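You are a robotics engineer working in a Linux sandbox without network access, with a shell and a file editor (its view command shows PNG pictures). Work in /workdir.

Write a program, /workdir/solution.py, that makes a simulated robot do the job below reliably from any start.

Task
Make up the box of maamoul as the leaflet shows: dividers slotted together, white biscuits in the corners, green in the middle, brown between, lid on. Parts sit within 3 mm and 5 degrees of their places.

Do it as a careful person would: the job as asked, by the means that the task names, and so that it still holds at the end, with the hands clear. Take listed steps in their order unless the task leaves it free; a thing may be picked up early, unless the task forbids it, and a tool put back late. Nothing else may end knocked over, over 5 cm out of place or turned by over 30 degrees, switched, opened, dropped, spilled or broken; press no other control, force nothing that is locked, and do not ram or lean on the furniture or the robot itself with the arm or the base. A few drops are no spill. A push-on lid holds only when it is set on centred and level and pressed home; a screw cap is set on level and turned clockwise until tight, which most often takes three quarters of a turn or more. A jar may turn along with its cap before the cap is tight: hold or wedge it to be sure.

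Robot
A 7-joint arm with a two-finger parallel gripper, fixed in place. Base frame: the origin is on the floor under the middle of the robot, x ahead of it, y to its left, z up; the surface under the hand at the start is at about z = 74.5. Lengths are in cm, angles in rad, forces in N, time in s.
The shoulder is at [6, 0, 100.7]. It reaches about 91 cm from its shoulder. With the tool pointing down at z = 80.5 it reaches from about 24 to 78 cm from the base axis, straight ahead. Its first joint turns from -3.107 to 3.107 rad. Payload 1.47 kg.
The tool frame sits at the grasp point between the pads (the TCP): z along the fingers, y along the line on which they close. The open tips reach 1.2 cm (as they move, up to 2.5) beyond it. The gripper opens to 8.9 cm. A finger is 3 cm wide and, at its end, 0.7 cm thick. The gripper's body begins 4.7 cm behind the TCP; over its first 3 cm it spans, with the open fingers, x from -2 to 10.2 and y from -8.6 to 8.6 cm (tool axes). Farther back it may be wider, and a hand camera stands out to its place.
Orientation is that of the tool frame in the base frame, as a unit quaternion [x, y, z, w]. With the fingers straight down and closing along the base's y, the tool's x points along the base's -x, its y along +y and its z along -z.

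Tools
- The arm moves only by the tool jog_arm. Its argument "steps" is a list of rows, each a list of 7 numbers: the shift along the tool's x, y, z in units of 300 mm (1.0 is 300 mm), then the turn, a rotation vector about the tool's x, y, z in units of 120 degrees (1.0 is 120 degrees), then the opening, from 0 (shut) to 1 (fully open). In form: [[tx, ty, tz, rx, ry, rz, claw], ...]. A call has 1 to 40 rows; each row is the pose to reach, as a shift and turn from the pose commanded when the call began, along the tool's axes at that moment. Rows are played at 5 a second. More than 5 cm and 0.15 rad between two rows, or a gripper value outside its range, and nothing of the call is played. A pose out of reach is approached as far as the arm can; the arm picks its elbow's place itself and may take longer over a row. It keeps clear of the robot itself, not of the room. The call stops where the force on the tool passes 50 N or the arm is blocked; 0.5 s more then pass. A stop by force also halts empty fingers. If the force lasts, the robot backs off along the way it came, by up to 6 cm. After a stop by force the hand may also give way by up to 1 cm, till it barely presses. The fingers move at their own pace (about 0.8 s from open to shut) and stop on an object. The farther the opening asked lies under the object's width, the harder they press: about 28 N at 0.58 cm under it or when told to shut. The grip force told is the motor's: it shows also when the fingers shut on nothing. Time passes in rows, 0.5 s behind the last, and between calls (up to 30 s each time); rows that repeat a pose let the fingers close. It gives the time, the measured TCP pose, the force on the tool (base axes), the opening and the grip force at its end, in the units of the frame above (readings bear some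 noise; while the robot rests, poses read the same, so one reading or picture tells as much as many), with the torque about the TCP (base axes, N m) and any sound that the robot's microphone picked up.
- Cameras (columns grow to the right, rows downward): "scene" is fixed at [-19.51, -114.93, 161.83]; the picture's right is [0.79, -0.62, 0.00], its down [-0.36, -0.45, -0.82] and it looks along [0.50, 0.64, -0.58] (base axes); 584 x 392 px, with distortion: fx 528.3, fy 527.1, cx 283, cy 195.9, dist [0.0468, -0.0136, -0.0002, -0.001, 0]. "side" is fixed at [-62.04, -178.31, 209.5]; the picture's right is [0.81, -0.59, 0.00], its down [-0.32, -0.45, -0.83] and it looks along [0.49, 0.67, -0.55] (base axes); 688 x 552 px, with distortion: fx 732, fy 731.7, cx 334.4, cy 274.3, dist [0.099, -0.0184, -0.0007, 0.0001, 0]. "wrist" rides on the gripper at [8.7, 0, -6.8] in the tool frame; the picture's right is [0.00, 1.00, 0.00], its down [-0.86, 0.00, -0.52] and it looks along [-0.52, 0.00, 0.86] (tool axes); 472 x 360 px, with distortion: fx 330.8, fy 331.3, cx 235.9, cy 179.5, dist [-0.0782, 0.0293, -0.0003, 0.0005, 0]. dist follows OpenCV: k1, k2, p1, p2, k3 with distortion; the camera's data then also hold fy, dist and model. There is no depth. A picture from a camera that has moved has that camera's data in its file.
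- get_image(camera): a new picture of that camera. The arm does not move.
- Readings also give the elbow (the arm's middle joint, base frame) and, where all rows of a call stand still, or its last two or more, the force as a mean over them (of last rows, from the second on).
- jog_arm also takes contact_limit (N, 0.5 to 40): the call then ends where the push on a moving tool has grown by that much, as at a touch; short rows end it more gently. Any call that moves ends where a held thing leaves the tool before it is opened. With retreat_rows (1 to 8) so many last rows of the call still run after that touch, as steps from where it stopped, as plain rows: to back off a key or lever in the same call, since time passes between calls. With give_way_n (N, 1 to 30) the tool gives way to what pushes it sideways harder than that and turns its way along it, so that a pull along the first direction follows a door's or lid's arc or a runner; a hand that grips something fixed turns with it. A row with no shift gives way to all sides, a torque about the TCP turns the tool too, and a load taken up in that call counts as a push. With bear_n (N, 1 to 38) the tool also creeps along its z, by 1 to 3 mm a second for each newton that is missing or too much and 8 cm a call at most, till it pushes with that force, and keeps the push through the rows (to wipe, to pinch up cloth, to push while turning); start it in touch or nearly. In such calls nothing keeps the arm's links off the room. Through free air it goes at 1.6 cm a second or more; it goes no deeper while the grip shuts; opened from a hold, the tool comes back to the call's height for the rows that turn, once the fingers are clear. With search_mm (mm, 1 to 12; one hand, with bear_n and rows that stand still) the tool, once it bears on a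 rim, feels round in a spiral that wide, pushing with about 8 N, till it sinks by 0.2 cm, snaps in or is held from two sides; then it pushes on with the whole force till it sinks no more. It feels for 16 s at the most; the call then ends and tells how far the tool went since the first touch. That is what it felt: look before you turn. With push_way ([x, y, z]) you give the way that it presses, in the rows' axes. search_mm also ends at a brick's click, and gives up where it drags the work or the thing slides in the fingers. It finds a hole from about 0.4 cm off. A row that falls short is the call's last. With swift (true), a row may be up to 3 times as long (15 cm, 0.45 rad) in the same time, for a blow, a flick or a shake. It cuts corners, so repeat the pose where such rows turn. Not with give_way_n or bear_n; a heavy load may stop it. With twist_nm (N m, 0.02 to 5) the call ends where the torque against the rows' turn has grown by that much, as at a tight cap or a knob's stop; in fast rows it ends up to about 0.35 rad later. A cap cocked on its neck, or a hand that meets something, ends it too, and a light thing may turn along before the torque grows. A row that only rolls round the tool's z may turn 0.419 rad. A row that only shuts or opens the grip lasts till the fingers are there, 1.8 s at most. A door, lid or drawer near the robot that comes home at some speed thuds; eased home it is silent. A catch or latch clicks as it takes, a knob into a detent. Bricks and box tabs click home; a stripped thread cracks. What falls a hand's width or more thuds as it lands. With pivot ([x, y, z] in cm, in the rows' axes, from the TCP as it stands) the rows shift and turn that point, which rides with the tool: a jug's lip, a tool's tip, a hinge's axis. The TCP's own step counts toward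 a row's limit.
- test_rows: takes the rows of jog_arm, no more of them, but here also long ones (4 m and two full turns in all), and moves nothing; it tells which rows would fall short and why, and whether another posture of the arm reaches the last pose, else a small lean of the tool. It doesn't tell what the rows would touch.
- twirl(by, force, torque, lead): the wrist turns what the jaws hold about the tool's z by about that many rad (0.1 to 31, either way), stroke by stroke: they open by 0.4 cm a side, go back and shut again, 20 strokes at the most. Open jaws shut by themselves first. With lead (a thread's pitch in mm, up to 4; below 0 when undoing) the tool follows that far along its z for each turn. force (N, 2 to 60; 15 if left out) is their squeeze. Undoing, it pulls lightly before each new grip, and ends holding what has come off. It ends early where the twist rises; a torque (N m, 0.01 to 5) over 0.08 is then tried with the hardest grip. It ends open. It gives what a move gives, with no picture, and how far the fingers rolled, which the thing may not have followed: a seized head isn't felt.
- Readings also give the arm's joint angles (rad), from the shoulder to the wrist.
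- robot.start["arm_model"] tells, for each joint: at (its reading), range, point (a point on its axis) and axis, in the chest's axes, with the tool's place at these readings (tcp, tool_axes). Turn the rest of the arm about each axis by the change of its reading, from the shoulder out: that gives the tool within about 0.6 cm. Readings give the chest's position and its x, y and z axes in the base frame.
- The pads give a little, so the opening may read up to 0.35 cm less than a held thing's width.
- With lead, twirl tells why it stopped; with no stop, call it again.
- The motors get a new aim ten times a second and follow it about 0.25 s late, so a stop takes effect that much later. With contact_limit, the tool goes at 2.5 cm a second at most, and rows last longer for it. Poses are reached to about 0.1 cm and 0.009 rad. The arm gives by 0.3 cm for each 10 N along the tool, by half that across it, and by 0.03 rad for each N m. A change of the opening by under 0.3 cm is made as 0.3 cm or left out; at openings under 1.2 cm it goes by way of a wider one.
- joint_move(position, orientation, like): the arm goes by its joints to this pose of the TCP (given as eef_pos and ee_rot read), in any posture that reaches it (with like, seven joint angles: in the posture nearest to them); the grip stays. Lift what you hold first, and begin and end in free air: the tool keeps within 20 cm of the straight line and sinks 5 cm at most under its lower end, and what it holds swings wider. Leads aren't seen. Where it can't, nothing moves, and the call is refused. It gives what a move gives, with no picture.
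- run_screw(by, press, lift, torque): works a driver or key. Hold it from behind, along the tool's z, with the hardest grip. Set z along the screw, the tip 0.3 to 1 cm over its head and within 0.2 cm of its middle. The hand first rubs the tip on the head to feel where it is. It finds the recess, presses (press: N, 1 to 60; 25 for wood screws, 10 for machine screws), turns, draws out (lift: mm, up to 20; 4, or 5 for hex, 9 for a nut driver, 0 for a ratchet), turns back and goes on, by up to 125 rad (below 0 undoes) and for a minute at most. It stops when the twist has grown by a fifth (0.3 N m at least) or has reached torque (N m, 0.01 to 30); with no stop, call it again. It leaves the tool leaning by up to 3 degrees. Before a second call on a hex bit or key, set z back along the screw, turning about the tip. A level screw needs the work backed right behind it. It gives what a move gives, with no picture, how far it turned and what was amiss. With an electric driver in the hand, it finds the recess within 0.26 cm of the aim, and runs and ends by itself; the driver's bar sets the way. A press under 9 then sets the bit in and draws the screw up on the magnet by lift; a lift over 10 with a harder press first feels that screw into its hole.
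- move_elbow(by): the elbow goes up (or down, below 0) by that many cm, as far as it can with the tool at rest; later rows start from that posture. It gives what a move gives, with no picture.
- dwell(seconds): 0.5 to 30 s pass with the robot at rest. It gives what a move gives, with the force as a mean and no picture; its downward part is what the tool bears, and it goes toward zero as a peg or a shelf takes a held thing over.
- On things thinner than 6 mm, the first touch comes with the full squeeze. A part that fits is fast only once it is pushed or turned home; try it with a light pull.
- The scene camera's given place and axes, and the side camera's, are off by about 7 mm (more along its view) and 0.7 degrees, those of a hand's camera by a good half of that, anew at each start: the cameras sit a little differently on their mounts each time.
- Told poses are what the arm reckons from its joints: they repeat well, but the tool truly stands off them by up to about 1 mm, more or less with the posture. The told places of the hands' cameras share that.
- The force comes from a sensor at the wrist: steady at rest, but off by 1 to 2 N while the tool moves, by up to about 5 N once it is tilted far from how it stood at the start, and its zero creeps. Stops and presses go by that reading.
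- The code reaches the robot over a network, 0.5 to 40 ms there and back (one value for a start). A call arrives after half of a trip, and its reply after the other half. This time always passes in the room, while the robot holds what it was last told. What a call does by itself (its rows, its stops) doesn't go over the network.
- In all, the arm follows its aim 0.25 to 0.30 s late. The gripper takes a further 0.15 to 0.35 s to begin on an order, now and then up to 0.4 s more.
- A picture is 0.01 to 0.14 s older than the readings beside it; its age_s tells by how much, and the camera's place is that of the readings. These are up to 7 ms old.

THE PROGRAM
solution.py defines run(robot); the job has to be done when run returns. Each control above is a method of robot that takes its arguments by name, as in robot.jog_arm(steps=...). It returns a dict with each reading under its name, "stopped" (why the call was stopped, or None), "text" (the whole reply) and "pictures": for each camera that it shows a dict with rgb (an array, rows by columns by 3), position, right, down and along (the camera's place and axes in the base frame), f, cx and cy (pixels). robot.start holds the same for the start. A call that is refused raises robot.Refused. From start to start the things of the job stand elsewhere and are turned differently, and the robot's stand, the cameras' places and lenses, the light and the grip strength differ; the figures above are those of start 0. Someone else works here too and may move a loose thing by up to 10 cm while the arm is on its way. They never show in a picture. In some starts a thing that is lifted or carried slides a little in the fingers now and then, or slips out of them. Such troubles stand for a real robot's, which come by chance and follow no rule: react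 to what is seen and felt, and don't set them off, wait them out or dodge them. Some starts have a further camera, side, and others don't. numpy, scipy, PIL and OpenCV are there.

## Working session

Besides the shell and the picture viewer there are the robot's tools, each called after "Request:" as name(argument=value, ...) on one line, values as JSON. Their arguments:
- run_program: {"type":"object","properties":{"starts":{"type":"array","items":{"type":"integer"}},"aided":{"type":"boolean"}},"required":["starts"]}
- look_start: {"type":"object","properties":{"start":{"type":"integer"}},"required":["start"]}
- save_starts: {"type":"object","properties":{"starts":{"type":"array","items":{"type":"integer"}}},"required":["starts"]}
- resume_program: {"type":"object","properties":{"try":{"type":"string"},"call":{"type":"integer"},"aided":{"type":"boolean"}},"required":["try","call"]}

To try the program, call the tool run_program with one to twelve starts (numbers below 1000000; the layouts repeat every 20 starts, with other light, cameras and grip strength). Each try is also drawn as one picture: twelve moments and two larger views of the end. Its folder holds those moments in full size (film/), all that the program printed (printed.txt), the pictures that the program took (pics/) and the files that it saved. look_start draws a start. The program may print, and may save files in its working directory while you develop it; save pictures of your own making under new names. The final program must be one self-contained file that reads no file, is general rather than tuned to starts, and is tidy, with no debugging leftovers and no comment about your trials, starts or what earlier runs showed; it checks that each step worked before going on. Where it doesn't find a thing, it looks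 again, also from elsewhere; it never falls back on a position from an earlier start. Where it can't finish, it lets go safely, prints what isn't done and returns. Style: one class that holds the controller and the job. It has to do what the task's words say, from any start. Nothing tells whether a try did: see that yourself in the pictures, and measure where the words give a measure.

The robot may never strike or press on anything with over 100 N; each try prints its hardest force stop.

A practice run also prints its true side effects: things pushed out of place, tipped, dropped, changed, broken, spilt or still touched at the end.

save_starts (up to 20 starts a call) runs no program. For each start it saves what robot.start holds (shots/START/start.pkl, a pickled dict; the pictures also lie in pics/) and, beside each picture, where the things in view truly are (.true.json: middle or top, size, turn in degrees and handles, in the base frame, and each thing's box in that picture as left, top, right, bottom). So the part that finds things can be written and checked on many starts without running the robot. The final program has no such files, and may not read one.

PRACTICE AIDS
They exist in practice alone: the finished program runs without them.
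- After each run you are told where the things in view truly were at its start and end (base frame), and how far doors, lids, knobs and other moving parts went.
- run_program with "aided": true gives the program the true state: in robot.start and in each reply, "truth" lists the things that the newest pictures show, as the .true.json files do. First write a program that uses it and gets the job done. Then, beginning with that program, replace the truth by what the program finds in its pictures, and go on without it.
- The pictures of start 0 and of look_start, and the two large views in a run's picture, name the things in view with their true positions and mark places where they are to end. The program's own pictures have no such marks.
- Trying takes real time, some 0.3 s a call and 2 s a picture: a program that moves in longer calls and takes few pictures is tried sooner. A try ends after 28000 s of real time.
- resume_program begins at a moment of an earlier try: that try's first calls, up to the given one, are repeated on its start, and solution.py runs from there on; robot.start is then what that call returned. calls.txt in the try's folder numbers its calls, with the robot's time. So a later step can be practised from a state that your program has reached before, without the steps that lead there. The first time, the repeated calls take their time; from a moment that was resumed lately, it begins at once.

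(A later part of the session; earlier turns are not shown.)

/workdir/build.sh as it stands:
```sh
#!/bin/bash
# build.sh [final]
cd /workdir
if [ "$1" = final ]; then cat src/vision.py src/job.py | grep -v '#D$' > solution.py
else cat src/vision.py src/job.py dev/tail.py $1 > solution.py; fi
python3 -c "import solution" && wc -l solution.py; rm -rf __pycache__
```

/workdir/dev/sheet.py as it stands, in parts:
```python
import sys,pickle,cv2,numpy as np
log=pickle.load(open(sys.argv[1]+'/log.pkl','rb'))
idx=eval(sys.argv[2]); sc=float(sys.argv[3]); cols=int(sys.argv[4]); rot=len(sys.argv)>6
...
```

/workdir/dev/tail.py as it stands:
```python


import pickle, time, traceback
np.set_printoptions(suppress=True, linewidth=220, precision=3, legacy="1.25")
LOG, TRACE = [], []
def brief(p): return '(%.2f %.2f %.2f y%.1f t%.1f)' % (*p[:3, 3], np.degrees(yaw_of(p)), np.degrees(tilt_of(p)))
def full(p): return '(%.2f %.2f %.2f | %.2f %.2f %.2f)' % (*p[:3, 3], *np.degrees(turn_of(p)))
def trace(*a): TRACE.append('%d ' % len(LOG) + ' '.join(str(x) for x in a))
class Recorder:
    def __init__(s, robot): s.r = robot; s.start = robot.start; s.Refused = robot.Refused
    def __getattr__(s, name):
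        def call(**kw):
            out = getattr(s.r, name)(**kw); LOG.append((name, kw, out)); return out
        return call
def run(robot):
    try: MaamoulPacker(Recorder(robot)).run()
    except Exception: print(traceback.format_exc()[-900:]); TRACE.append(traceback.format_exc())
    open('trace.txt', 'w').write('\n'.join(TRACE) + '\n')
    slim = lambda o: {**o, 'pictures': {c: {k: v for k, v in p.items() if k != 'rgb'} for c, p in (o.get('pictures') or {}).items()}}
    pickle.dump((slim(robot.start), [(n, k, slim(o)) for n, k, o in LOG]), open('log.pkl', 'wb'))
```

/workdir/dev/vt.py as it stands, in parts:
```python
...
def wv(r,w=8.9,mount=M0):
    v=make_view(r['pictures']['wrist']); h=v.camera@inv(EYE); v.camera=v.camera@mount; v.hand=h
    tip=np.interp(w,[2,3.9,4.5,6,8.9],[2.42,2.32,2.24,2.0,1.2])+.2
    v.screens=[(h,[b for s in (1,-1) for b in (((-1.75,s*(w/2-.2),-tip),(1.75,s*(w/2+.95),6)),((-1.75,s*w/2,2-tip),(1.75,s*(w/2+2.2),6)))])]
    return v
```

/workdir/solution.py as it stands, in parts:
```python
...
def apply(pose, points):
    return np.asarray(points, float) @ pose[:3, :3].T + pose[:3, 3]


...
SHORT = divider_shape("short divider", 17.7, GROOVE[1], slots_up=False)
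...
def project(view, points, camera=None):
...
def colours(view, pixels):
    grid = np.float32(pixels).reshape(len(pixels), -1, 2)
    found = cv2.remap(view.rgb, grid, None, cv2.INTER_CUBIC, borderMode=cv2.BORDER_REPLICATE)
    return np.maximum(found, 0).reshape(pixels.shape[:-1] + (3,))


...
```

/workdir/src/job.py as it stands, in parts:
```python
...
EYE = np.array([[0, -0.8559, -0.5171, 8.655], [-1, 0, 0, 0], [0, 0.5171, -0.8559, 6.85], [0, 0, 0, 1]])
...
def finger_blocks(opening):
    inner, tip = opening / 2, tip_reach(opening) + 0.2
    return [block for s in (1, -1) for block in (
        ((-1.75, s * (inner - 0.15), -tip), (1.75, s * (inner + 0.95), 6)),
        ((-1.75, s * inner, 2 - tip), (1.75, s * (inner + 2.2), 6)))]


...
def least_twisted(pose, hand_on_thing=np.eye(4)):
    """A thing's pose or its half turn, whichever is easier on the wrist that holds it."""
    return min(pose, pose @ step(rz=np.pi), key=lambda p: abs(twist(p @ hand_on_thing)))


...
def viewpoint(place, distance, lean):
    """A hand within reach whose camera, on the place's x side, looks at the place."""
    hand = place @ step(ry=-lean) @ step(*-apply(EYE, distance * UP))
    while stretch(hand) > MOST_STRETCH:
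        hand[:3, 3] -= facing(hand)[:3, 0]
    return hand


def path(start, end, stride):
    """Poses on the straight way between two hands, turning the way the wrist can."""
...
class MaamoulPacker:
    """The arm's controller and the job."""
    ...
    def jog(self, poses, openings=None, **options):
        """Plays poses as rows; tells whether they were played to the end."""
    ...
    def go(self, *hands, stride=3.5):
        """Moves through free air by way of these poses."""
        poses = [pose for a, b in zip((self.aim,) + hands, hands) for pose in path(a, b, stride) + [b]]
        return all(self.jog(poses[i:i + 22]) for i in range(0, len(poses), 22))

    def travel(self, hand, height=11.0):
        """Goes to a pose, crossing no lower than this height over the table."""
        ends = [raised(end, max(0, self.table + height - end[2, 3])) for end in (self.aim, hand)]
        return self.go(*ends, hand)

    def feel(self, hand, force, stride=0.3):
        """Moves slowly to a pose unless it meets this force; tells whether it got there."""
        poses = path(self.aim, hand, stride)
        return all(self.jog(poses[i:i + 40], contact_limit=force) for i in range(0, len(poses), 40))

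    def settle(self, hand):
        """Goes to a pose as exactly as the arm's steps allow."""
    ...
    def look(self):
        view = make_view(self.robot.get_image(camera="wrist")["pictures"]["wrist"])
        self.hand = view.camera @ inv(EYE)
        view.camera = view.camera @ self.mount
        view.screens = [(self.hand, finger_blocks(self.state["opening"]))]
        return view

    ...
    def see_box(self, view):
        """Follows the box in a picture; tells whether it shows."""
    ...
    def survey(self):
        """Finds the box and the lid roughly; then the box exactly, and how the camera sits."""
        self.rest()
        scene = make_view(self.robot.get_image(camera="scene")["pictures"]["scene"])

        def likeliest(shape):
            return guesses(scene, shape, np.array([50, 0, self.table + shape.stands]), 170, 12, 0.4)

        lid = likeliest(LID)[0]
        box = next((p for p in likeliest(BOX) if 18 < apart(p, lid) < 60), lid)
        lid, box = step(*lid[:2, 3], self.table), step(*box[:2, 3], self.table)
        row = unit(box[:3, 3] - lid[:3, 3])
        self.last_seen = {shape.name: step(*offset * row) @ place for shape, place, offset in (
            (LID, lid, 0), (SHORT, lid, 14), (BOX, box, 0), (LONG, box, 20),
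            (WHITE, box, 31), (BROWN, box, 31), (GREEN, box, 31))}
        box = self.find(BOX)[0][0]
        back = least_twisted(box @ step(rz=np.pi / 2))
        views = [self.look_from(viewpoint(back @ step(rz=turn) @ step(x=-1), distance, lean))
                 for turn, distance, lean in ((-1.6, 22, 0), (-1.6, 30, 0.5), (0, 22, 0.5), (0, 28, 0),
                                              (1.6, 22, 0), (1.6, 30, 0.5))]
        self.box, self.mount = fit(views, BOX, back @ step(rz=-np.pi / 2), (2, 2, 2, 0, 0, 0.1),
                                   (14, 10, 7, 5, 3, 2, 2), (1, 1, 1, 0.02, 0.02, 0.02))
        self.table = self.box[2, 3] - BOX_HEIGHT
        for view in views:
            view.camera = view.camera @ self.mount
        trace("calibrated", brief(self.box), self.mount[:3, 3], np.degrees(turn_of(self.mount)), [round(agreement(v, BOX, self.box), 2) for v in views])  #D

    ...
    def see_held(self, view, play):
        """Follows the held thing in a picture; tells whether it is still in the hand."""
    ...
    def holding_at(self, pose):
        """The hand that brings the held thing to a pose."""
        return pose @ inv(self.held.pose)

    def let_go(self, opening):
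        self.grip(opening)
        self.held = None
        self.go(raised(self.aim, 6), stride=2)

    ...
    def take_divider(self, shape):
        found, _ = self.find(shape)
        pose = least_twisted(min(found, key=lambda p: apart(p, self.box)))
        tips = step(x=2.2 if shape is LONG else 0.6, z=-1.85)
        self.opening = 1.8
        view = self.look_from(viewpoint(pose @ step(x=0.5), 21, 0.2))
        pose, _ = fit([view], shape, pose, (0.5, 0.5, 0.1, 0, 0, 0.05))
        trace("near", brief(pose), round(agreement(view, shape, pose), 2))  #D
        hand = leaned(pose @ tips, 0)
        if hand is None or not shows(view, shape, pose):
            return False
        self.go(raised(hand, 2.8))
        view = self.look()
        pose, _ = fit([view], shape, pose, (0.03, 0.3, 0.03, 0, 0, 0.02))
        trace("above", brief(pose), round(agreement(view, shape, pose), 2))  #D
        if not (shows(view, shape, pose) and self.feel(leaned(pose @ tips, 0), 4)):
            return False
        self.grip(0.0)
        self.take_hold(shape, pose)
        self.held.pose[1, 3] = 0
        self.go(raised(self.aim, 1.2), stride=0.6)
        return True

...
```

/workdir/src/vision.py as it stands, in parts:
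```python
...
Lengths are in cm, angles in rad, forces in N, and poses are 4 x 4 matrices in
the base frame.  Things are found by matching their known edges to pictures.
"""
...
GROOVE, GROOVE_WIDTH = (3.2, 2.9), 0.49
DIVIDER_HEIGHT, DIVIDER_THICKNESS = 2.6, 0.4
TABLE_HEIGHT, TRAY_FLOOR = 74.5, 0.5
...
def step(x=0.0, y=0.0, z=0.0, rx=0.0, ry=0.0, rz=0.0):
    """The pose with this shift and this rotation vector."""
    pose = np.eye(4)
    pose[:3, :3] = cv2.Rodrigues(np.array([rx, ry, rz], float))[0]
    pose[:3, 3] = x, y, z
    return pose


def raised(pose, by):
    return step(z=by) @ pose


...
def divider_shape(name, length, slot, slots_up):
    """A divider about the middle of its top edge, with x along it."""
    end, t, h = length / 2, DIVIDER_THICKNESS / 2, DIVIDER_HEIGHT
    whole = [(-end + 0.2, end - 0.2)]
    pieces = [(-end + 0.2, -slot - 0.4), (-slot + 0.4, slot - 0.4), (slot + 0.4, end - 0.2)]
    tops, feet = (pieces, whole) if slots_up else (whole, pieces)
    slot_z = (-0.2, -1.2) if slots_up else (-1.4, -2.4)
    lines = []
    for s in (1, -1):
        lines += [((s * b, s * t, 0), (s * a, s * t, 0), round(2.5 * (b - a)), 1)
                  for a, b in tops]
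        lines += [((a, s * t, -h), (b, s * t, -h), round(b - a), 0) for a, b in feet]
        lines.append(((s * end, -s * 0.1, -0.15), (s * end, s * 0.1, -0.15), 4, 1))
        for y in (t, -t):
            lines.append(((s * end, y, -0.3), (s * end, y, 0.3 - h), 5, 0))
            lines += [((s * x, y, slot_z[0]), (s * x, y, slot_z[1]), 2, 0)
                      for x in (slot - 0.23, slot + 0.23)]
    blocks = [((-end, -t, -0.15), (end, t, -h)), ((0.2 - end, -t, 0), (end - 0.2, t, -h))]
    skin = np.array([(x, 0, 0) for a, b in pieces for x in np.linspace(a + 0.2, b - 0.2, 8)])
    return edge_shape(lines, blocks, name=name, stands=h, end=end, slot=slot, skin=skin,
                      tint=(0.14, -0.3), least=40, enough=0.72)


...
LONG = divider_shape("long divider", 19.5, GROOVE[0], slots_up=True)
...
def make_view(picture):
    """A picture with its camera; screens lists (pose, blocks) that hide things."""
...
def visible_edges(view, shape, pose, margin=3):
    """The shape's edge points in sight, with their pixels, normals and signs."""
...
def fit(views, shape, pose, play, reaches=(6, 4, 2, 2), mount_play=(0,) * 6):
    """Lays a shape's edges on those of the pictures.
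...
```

View /workdir/runs/008_start0/film.png

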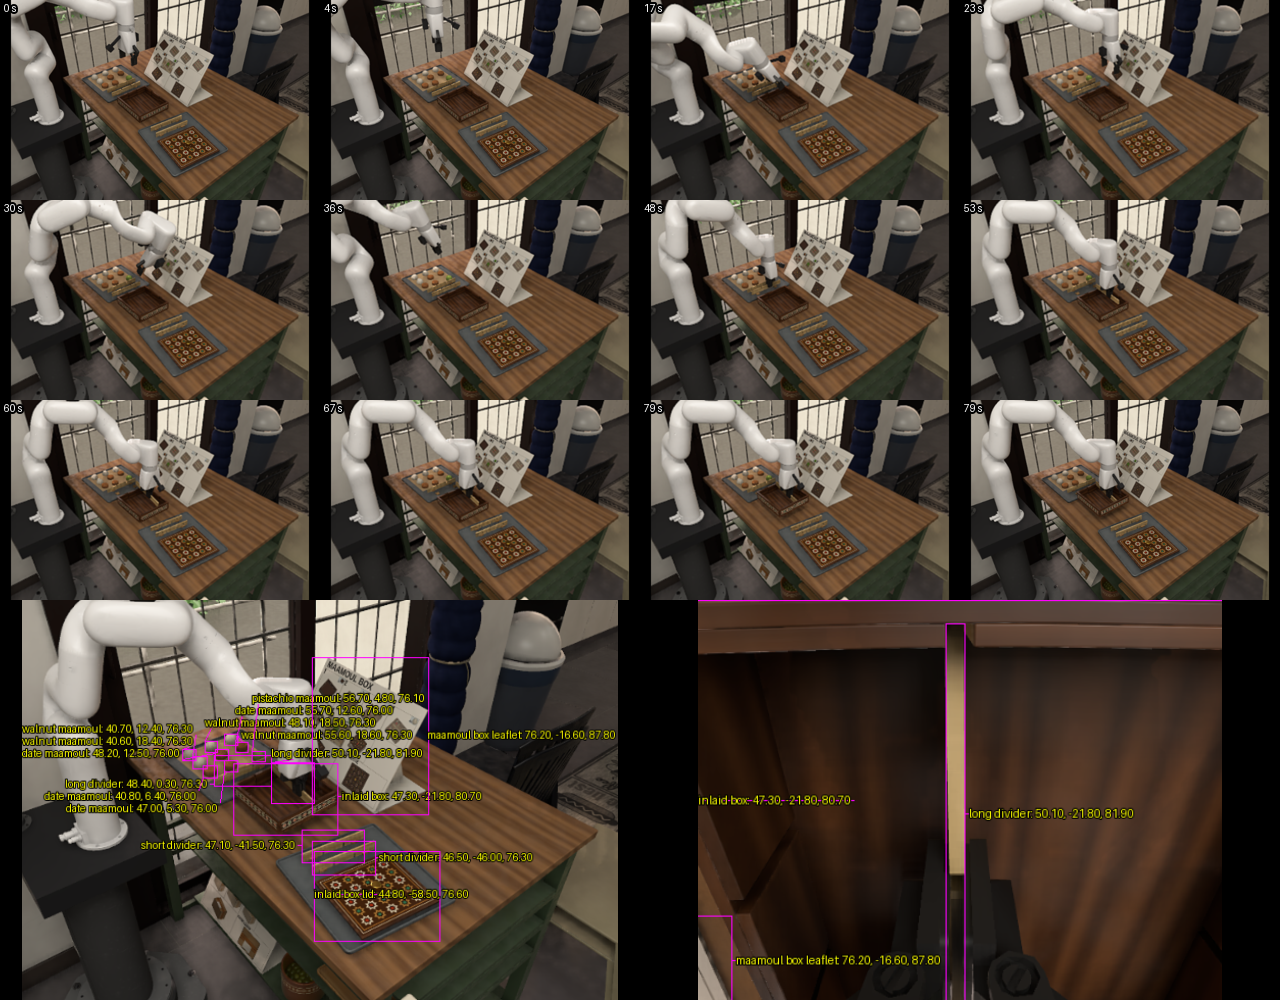

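```bash
cd /workdir && cat > dev/rp.py <<'E'
"""replay helpers: R=Run('008_start0'); R.view(call) gives the view of that call"""
import sys,pickle,glob,re,time,os
exec(open('/workdir/src/vision.py').read()+open('/workdir/src/job.py').read()+open('/workdir/dev/tail.py').read())
from PIL import Image
def draw(view,items=(),sc=2,text=''):
    im=cv2.resize(np.uint8(255*np.clip(view.rgb[:,:,::-1]/255.,0,1)**.7),None,fx=sc,fy=sc,interpolation=cv2.INTER_CUBIC)
    for shape,pose in items:
        for u in visible_edges(view,shape,pose)[1]: cv2.circle(im,tuple(np.round((u+.5)*sc-.5).astype(int).tolist()),1,(255,255,0),-1)
    cv2.putText(im,str(text),(5,18),0,0.55,(0,255,255),1)
    return im
def sheet(ims,cols,out='/workdir/v/s.png'):
    ims=[cv2.resize(i,ims[0].shape[1::-1]) for i in ims]
    while len(ims)%cols: ims.append(ims[0]*0)
    cv2.imwrite(out,np.vstack([np.hstack(ims[i:i+cols]) for i in range(0,len(ims),cols)]))
class Run:
    def __init__(s,name):
        s.dir=glob.glob('/workdir/runs/%03d_*'%int(name))[0]; s.start,s.log=pickle.load(open(s.dir+'/log.pkl','rb'))
        for c,p in s.start['pictures'].items(): p['file']=f'{s.dir}/pics/000_{c}.png'
        files=sorted([f for f in glob.glob(s.dir+'/pics/*.png') if not os.path.basename(f).startswith('000')],key=lambda f:int(os.path.basename(f).split('_')[0]))
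        s.pics=[i+1 for i,(n,k,o) in enumerate(s.log) if o['pictures']]
        assert len(files)==len(s.pics),(len(files),len(s.pics))
        for f,i in zip(files,s.pics): list(s.log[i-1][2]['pictures'].values())[0]['file']=f
        s.trace=open(s.dir+'/trace.txt').read(); s.mount=np.eye(4)
        m=re.search(r'calibrated \((.*?) y(.*?) t.*?\[(.*?)\] \[(.*?)\]',s.trace)
        if m:
            f=lambda t:np.array(t.split(),float); s.mount=step(*f(m[3]),*np.radians(f(m[4]))); s.box=step(*f(m[1]),rz=np.radians(float(m[2])))
    def state(s,call): return next(o for n,k,o in s.log[:call][::-1] if 'eef_pos' in o)
    def view(s,call,mount=None):
        (c,p),=s.log[call-1][2]['pictures'].items(); v=make_view({**p,'rgb':np.array(Image.open(p['file']).convert('RGB'))}); v.truth=s.log[call-1][2].get('truth')
        if c=='wrist':
            v.hand=v.camera@inv(EYE); v.camera=v.camera@(s.mount if mount is None else mount); v.screens=[(v.hand,finger_blocks(s.state(call)['opening']))]
        return v
    def robot(s):
        def load(o): return {**o,'pictures':{c:{**p,'rgb':np.array(Image.open(p['file']).convert('RGB'))} for c,p in o['pictures'].items()}}
        it=iter(s.log)
        class Fake:
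            start=load(s.start); Refused=KeyError
            def __getattr__(_,name):
                def call(**kw):
                    n,k,o=next(it,(None,)*3)
                    if n!=name: raise EOFError(f'{name} vs {n}')
                    return load(o)
                return call
        return Fake()
if __name__=='__main__':
    R=Run(sys.argv[1]); a,b=int(sys.argv[2]),int(sys.argv[3]); idx=[i for i in R.pics if a<=i<=b]
    sc=float(sys.argv[4]) if len(sys.argv)>4 else 1
    sheet([draw(R.view(i),(),sc,i) for i in idx],min(len(idx),int(4.2/sc)))
E
cat > /tmp/t8.py <<'E'
import sys; sys.path.insert(0,'/workdir/dev')
from rp import *
R=Run(8); ims=[]
for i in (26,32,36,41,45):
    v=R.view(i); print(i,brief(v.hand),[(x['centre'],x['tilt'],x['foot_top_z']) for x in v.truth if x['name']=='long divider'][1:])
    p=v.hand@step(-2.2,0,-.57-(2.8 if i==26 else 0))
    for play in ((.5,.1,.01,0,0,.01),(.5,.1,.3,0,0,.01),(.5,.1,.1,0,.1,.01),(.5,.1,.5,0,.1,.01)):
        q=fit([v],LONG,p,play,(12,8,5,3,2))[0]; print('   ',full(inv(v.hand)@q))
    ims.append(draw(v,[(LONG,q)],3,i)[:,540:900])
sheet(ims,5)
E
python3 /tmp/t8.py
```

```text
26 (50.62 -4.47 80.90 y1.0 t0.0) [([48.5, -4.5, 76.3], 0, [75.0, 77.6])]
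    (-2.20 -0.07 -3.37 | 0.00 -0.00 -0.12)
    (-2.18 -0.07 -3.10 | 0.00 0.00 -0.12)
    (-2.16 -0.07 -3.33 | -0.00 -2.42 -0.14)
    (-2.16 -0.07 -3.05 | 0.00 -0.98 -0.14)
32 (50.06 -24.04 83.46 y-90.0 t0.0) [([50.2, -21.8, 81.6], 0, [80.3, 82.9])]
    (-2.01 -0.03 -0.57 | -0.00 0.00 -0.04)
    (-2.00 -0.03 -0.37 | -0.00 0.00 -0.04)
    (-1.99 -0.03 -0.56 | -0.00 -1.77 -0.06)
    (-1.99 -0.03 -0.42 | -0.00 -0.74 -0.05)
36 (50.04 -23.89 83.09 y-90.4 t1.9) [([50.2, -21.6, 81.8], 12, [78.6, 85.1])]
    (-2.01 -0.03 -0.57 | 0.00 0.00 -0.13)
    (-2.03 -0.03 -0.74 | 0.00 -0.00 -0.10)
    (-2.03 -0.03 -0.57 | 0.00 2.68 -0.09)
    (-2.03 -0.03 -0.52 | 0.00 2.97 -0.09)
41 (50.05 -23.84 83.25 y-90.4 t2.5) [([50.2, -21.7, 81.9], 8, [79.2, 84.5])]
    (-2.00 -0.03 -0.57 | 0.00 0.00 -0.13)
    (-2.01 -0.03 -0.77 | -0.00 0.00 -0.09)
    (-2.02 -0.03 -0.57 | 0.00 2.97 -0.09)
    (-2.02 -0.03 -0.54 | 0.00 3.17 -0.09)
45 (50.16 -23.86 83.25 y-90.5 t3.3) [([50.3, -21.7, 81.7], 5, [79.6, 83.8])]
    (-2.04 -0.03 -0.57 | 0.00 -0.00 -0.15)
    (-2.05 -0.02 -0.69 | 0.00 0.00 -0.15)
    (-2.05 -0.03 -0.56 | -0.00 1.59 -0.14)
    (-2.05 -0.03 -0.47 | 0.00 2.26 -0.13)
```

View /workdir/v/s.png

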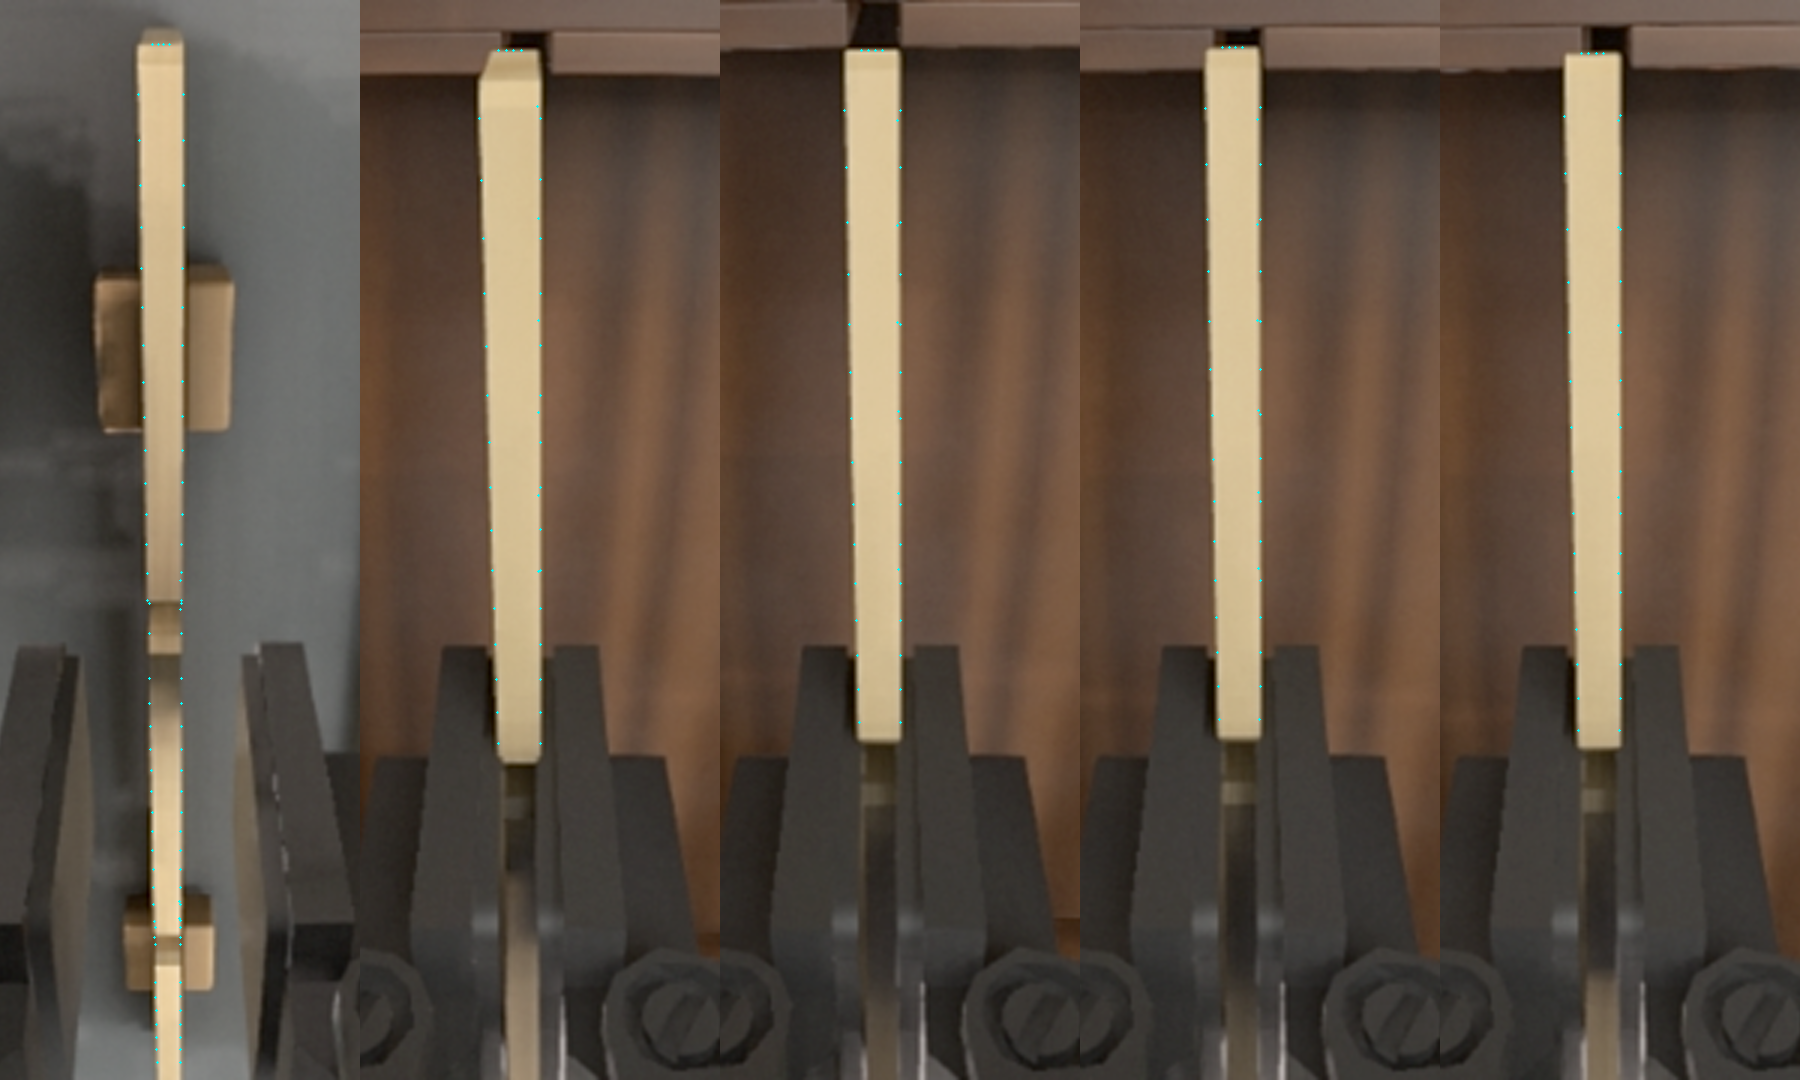

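```bash
cd /workdir
cat > /tmp/t9.py <<'E'
import sys; sys.path.insert(0,'/workdir/dev')
from vt import *
L4=pickle.load(open('runs/004_start0/log.pkl','rb')); L2=pickle.load(open('runs/002_start0/log.pkl','rb'))
ims=[]
for r,w,name,sh in ((L4[3][1],.4,'long divider',LONG),(L2[10][1],8.9,'long divider',LONG),(L2[9][1],8.9,'long divider',LONG),(L2[12][1],8.9,'short divider',SHORT),(L2[11][1],8.9,'short divider',SHORT),(L4[40][1],5,'short divider',SHORT)):
    v=wv(r,w); best=None
    for x in r['truth']:
        if x['name']==name:
            p=step(*x['centre'][:2],77.6,rz=np.radians(x['yaw'])); q=fit([v],sh,p,[.5,.5,.1,0,0,.05])[0]; e=apply(inv(q),v.camera[:3,3])
            if best is None or abs(e[1])>abs(best[1][1]): best=q,e
    q,e=best; X,Z=np.meshgrid(np.arange(-10,10,.01),np.arange(.2,-2.8,-.01)); P=np.stack([X,X*0+.2*np.sign(e[1]),Z],-1)
    im=np.uint8(np.clip(colours(v,project(v,apply(q,P)))*1.3,0,255))[:,:,::-1].copy()
    for x in (sh.end,sh.slot-.23,sh.slot+.23):
        for s in (1,-1): im[::6,int(round((10+s*x)*100))]=(255,255,0)
    for z in (0,1.3,2.6): im[int(round((z+.2)*100)),::6]=(255,255,0)
    ims.append(im); print(e)
cv2.imwrite('v/s.png',np.vstack(ims))
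E
python3 /tmp/t9.py
```

```text
[-10.667  -4.662   7.067]
[ -0.524 -16.684  12.49 ]
[ -0.437 -10.919  17.379]
[-4.628 20.866 14.765]
[-3.429 16.992 18.043]
[ -8.378 -17.027  21.988]
```

View /workdir/v/s.png

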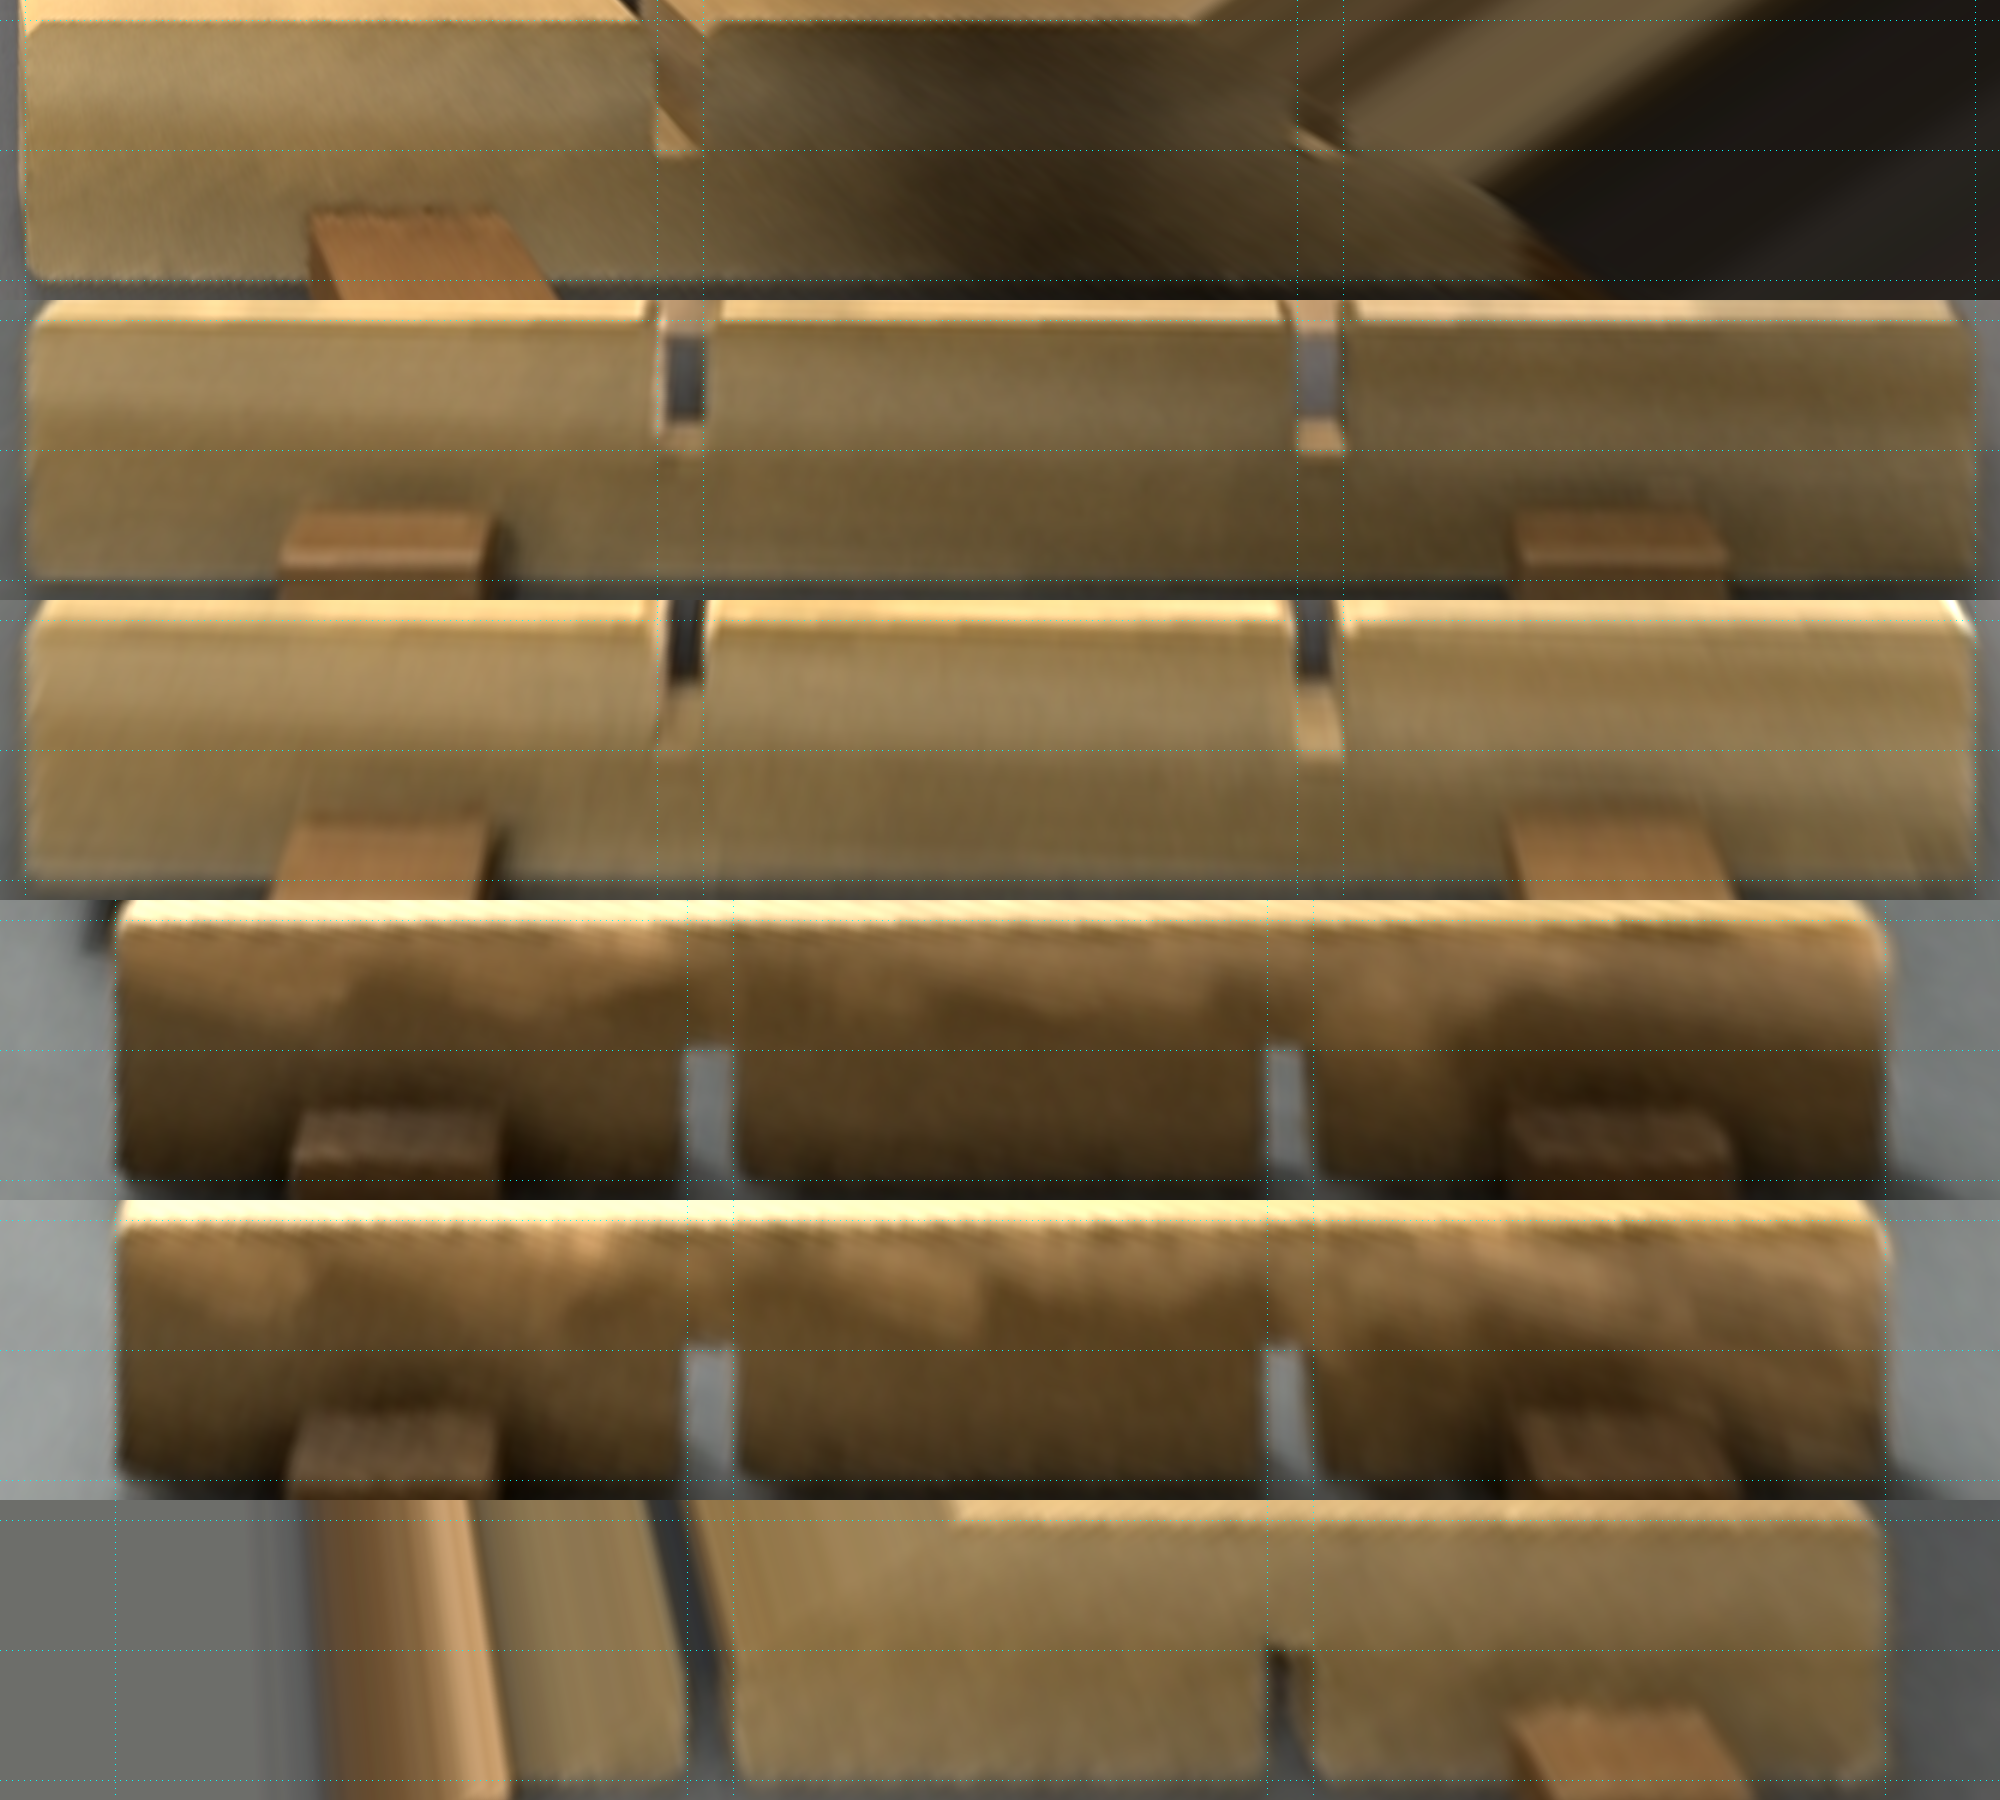

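```bash
cd /workdir && python3 - <<'E'
s=open('src/vision.py').read()
s=s.replace("round(2.5 * (b - a)), 1)","round(4 * (b - a)), 1)")
s=s.replace("""        lines.append(((s * end, -s * 0.1, -0.15), (s * end, s * 0.1, -0.15), 4, 1))
""","""        lines += [((s * (b + c), -s * 0.1, -c), (s * (b + c), s * 0.1, -c), 4, 1) for _, b in tops]
""")
s=s.replace("""    end, t, h = length / 2, DIVIDER_THICKNESS / 2, DIVIDER_HEIGHT
    whole = [(-end + 0.2, end - 0.2)]
    pieces = [(-end + 0.2, -slot - 0.4), (-slot + 0.4, slot - 0.4), (slot + 0.4, end - 0.2)]
""","""    end, t, h, c = length / 2, DIVIDER_THICKNESS / 2, DIVIDER_HEIGHT, CHAMFER
    mouth = SLOT_WIDTH / 2 + c
    whole = [(c - end, end - c)]
    pieces = [(c - end, -slot - mouth), (mouth - slot, slot - mouth), (slot + mouth, end - c)]
""")
s=s.replace("for x in (slot - 0.23, slot + 0.23)]","for x in (slot - SLOT_WIDTH / 2, slot + SLOT_WIDTH / 2)]")
s=s.replace("[((-end, -t, -0.15), (end, t, -h)), ((0.2 - end, -t, 0), (end - 0.2, t, -h))]","[((-end, -t, -h / 2), (end, t, -h))] + [((a, -t, 0), (b, t, -h)) for a, b in tops]")
s=s.replace("DIVIDER_HEIGHT, DIVIDER_THICKNESS = 2.6, 0.4","DIVIDER_HEIGHT, DIVIDER_THICKNESS, SLOT_WIDTH, CHAMFER = 2.6, 0.4, 0.46, 0.15")
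open('src/vision.py','w').write(s)
s=open('src/job.py').read()
s=s.replace("""((-1.6, 22, 0), (-1.6, 30, 0.5), (0, 22, 0.5), (0, 28, 0),
                                              (1.6, 22, 0), (1.6, 30, 0.5))]""","""((0, 25, 0.55), (-2.0, 30, 0), (-1.6, 18, 0), (0, 21, -0.15),
                                              (1.6, 18, 0), (2.0, 30, 0))]""")
s=s.replace("viewpoint(back @ step(rz=turn) @ step(x=-1), distance, lean)","viewpoint(back @ step(rz=turn) @ step(x=1.5), distance, lean)")
s=s.replace("tips = step(x=2.2 if shape is LONG else 0.6, z=-1.85)","tips = step(x=shape.end - 7.9, z=-1.8, ry=-0.22)")
s=s.replace("viewpoint(pose @ step(x=0.5), 21, 0.2)","viewpoint(pose @ step(x=1), 22, 0.22)")
open('src/job.py','w').write(s)
E
cat > dev/x1.py <<'E'

def tr(self, tag):
    self.jog([self.aim]*4); v=self.look(); o=LOG[-1][2]
    sh=self.held.shape
    x=min((x for x in o['truth'] if x['name']==sh.name), key=lambda x: norm(x['centre']-self.hand[:3,3]))
    q=fit([v],sh,self.hand@self.held.pose,(2,.3,2,0,.5,.03),(12,8,5,3,2))[0]
    trace(tag, brief(self.hand), self.state['force'], self.state['wrist_torque'], x['centre'], x['tilt'], x['foot_top_z'], brief(q))
def job(self):
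    self.survey()
    for sh,seat in ((LONG,step(y=2.9,z=-1.4)),(SHORT,step(x=3.2,z=-1.4,rz=np.pi/2))):
        self.take_divider(sh); tr(self,'taken')
        seat=least_twisted(self.box@seat); side=np.sign(apply(inv(seat),self.box[:3,3])[1])
        self.go(raised(self.aim, 4.5))
        for dx in (1,-1):
            h=self.holding_at(seat@step(x=dx,y=1,z=4))
            self.travel(raised(h,1),8)
            for z in (.3,0,-.15,-.3,-.5,-.8): self.go(raised(h,z)); tr(self,f'one end {dx} {z}')
            self.go(raised(h,2)); tr(self,'up')
            h=self.holding_at(seat@step(y=-side*(6.05 if sh is LONG else 6.65),z=4))
            self.go(raised(h,2)); self.feel(raised(h,-1),10,.2); tr(self,'levelled')
            self.go(raised(h,2)); tr(self,'up')
        h=self.holding_at(seat@step(x=1,y=1,z=4))
        for lim in (1,1.5):
            self.go(raised(h,2),raised(h,.4)); self.feel(raised(h,-.7),lim,.1); tr(self,f'lim {lim}')
        self.go(raised(h,2))
        h=self.holding_at(seat@step(y=-side*(6.05 if sh is LONG else 6.65),z=4))
        self.go(raised(h,2)); self.feel(raised(h,-1),10,.2); tr(self,'levelled'); self.go(raised(h,2))
        self.go(self.holding_at(raised(seat,5)))
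        seat=inv(self.box)@seat
        v=self.look(); self.see_held(v,(.5,.1,0,0,0,.01)); self.see_box(v)
        home=self.holding_at(self.box@seat); self.settle(raised(home,4.3)); trace('miss',full(inv(raised(home,4.3))@self.hand))
        self.feel(raised(self.aim,-1),1.5,.1); tr(self,'entered')
        self.feel(raised(self.aim,-4.5),12,.25); tr(self,'home')
        self.let_go(1.4); self.packed.append((sh,seat))
MaamoulPacker.run=job
E
./build.sh dev/x1.py
```

```text
938 solution.py
```

Request:
run_program(starts=[0], aided=true)

```text
start 0: the program ran to its end; ended at 249 s after 208 calls; force stops 0; side effects: none; picture: runs/009_start0/film.png
truly, at the start (base frame, cm): inlaid box middle [47.3, -21.8, 76.8], turned -90.0 degrees; long divider middle [48.4, 0.3, 76.3], turned 1.0 degrees; short divider middle [47.1, -41.5, 76.3], turned -8.0 degrees; long divider middle [48.5, -4.5, 76.3], turned 1.0 degrees; short divider middle [46.5, -46.0, 76.3], turned -8.0 degrees; walnut maamoul middle [40.6, 18.4, 76.3], turned -89.0 degrees; walnut maamoul middle [40.7, 12.4, 76.3], turned -52.0 degrees; walnut maamoul middle [48.1, 18.5, 76.3], turned -15.0 degrees; walnut maamoul middle [55.6, 18.6, 76.3], turned 22.0 degrees; date maamoul middle [40.8, 6.4, 76.0], turned -89.0 degrees; date maamoul middle [48.2, 12.5, 76.0], turned -52.0 degrees; date maamoul middle [47.0, 5.3, 76.0], turned -123.0 degrees; date maamoul middle [55.7, 12.6, 76.0], turned 22.0 degrees; pistachio maamoul middle [56.7, 4.8, 76.1], turned -99.0 degrees; inlaid box lid middle [44.8, -58.5, 76.6], turned -8.0 degrees; maamoul tray middle [48.3, 7.3, 75.1], turned -89.0 degrees
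truly, at the end (base frame, cm): inlaid box middle [47.2, -21.8, 76.8], turned -91.0 degrees; long divider middle [48.4, 0.3, 76.3], turned 1.0 degrees; short divider middle [47.1, -41.4, 76.3], turned -8.0 degrees; long divider middle [50.1, -21.8, 76.4], turned -90.0 degrees; short divider middle [47.1, -25.0, 76.4], turned 0.0 degrees; walnut maamoul middle [40.6, 18.3, 76.3], turned -89.0 degrees; walnut maamoul middle [40.7, 12.3, 76.3], turned -52.0 degrees; walnut maamoul middle [48.1, 18.5, 76.3], turned -15.0 degrees; walnut maamoul middle [55.6, 18.6, 76.3], turned 22.0 degrees; date maamoul middle [40.8, 6.3, 76.0], turned -89.0 degrees; date maamoul middle [48.2, 12.5, 76.0], turned -52.0 degrees; date maamoul middle [47.1, 5.3, 76.0], turned -123.0 degrees; date maamoul middle [55.7, 12.6, 76.0], turned 22.0 degrees; pistachio maamoul middle [56.7, 4.8, 76.1], turned -99.0 degrees; inlaid box lid middle [44.8, -58.5, 76.6], turned -8.0 degrees; maamoul box leaflet middle [76.2, -16.6, 87.8], turned -94.0 degrees
```

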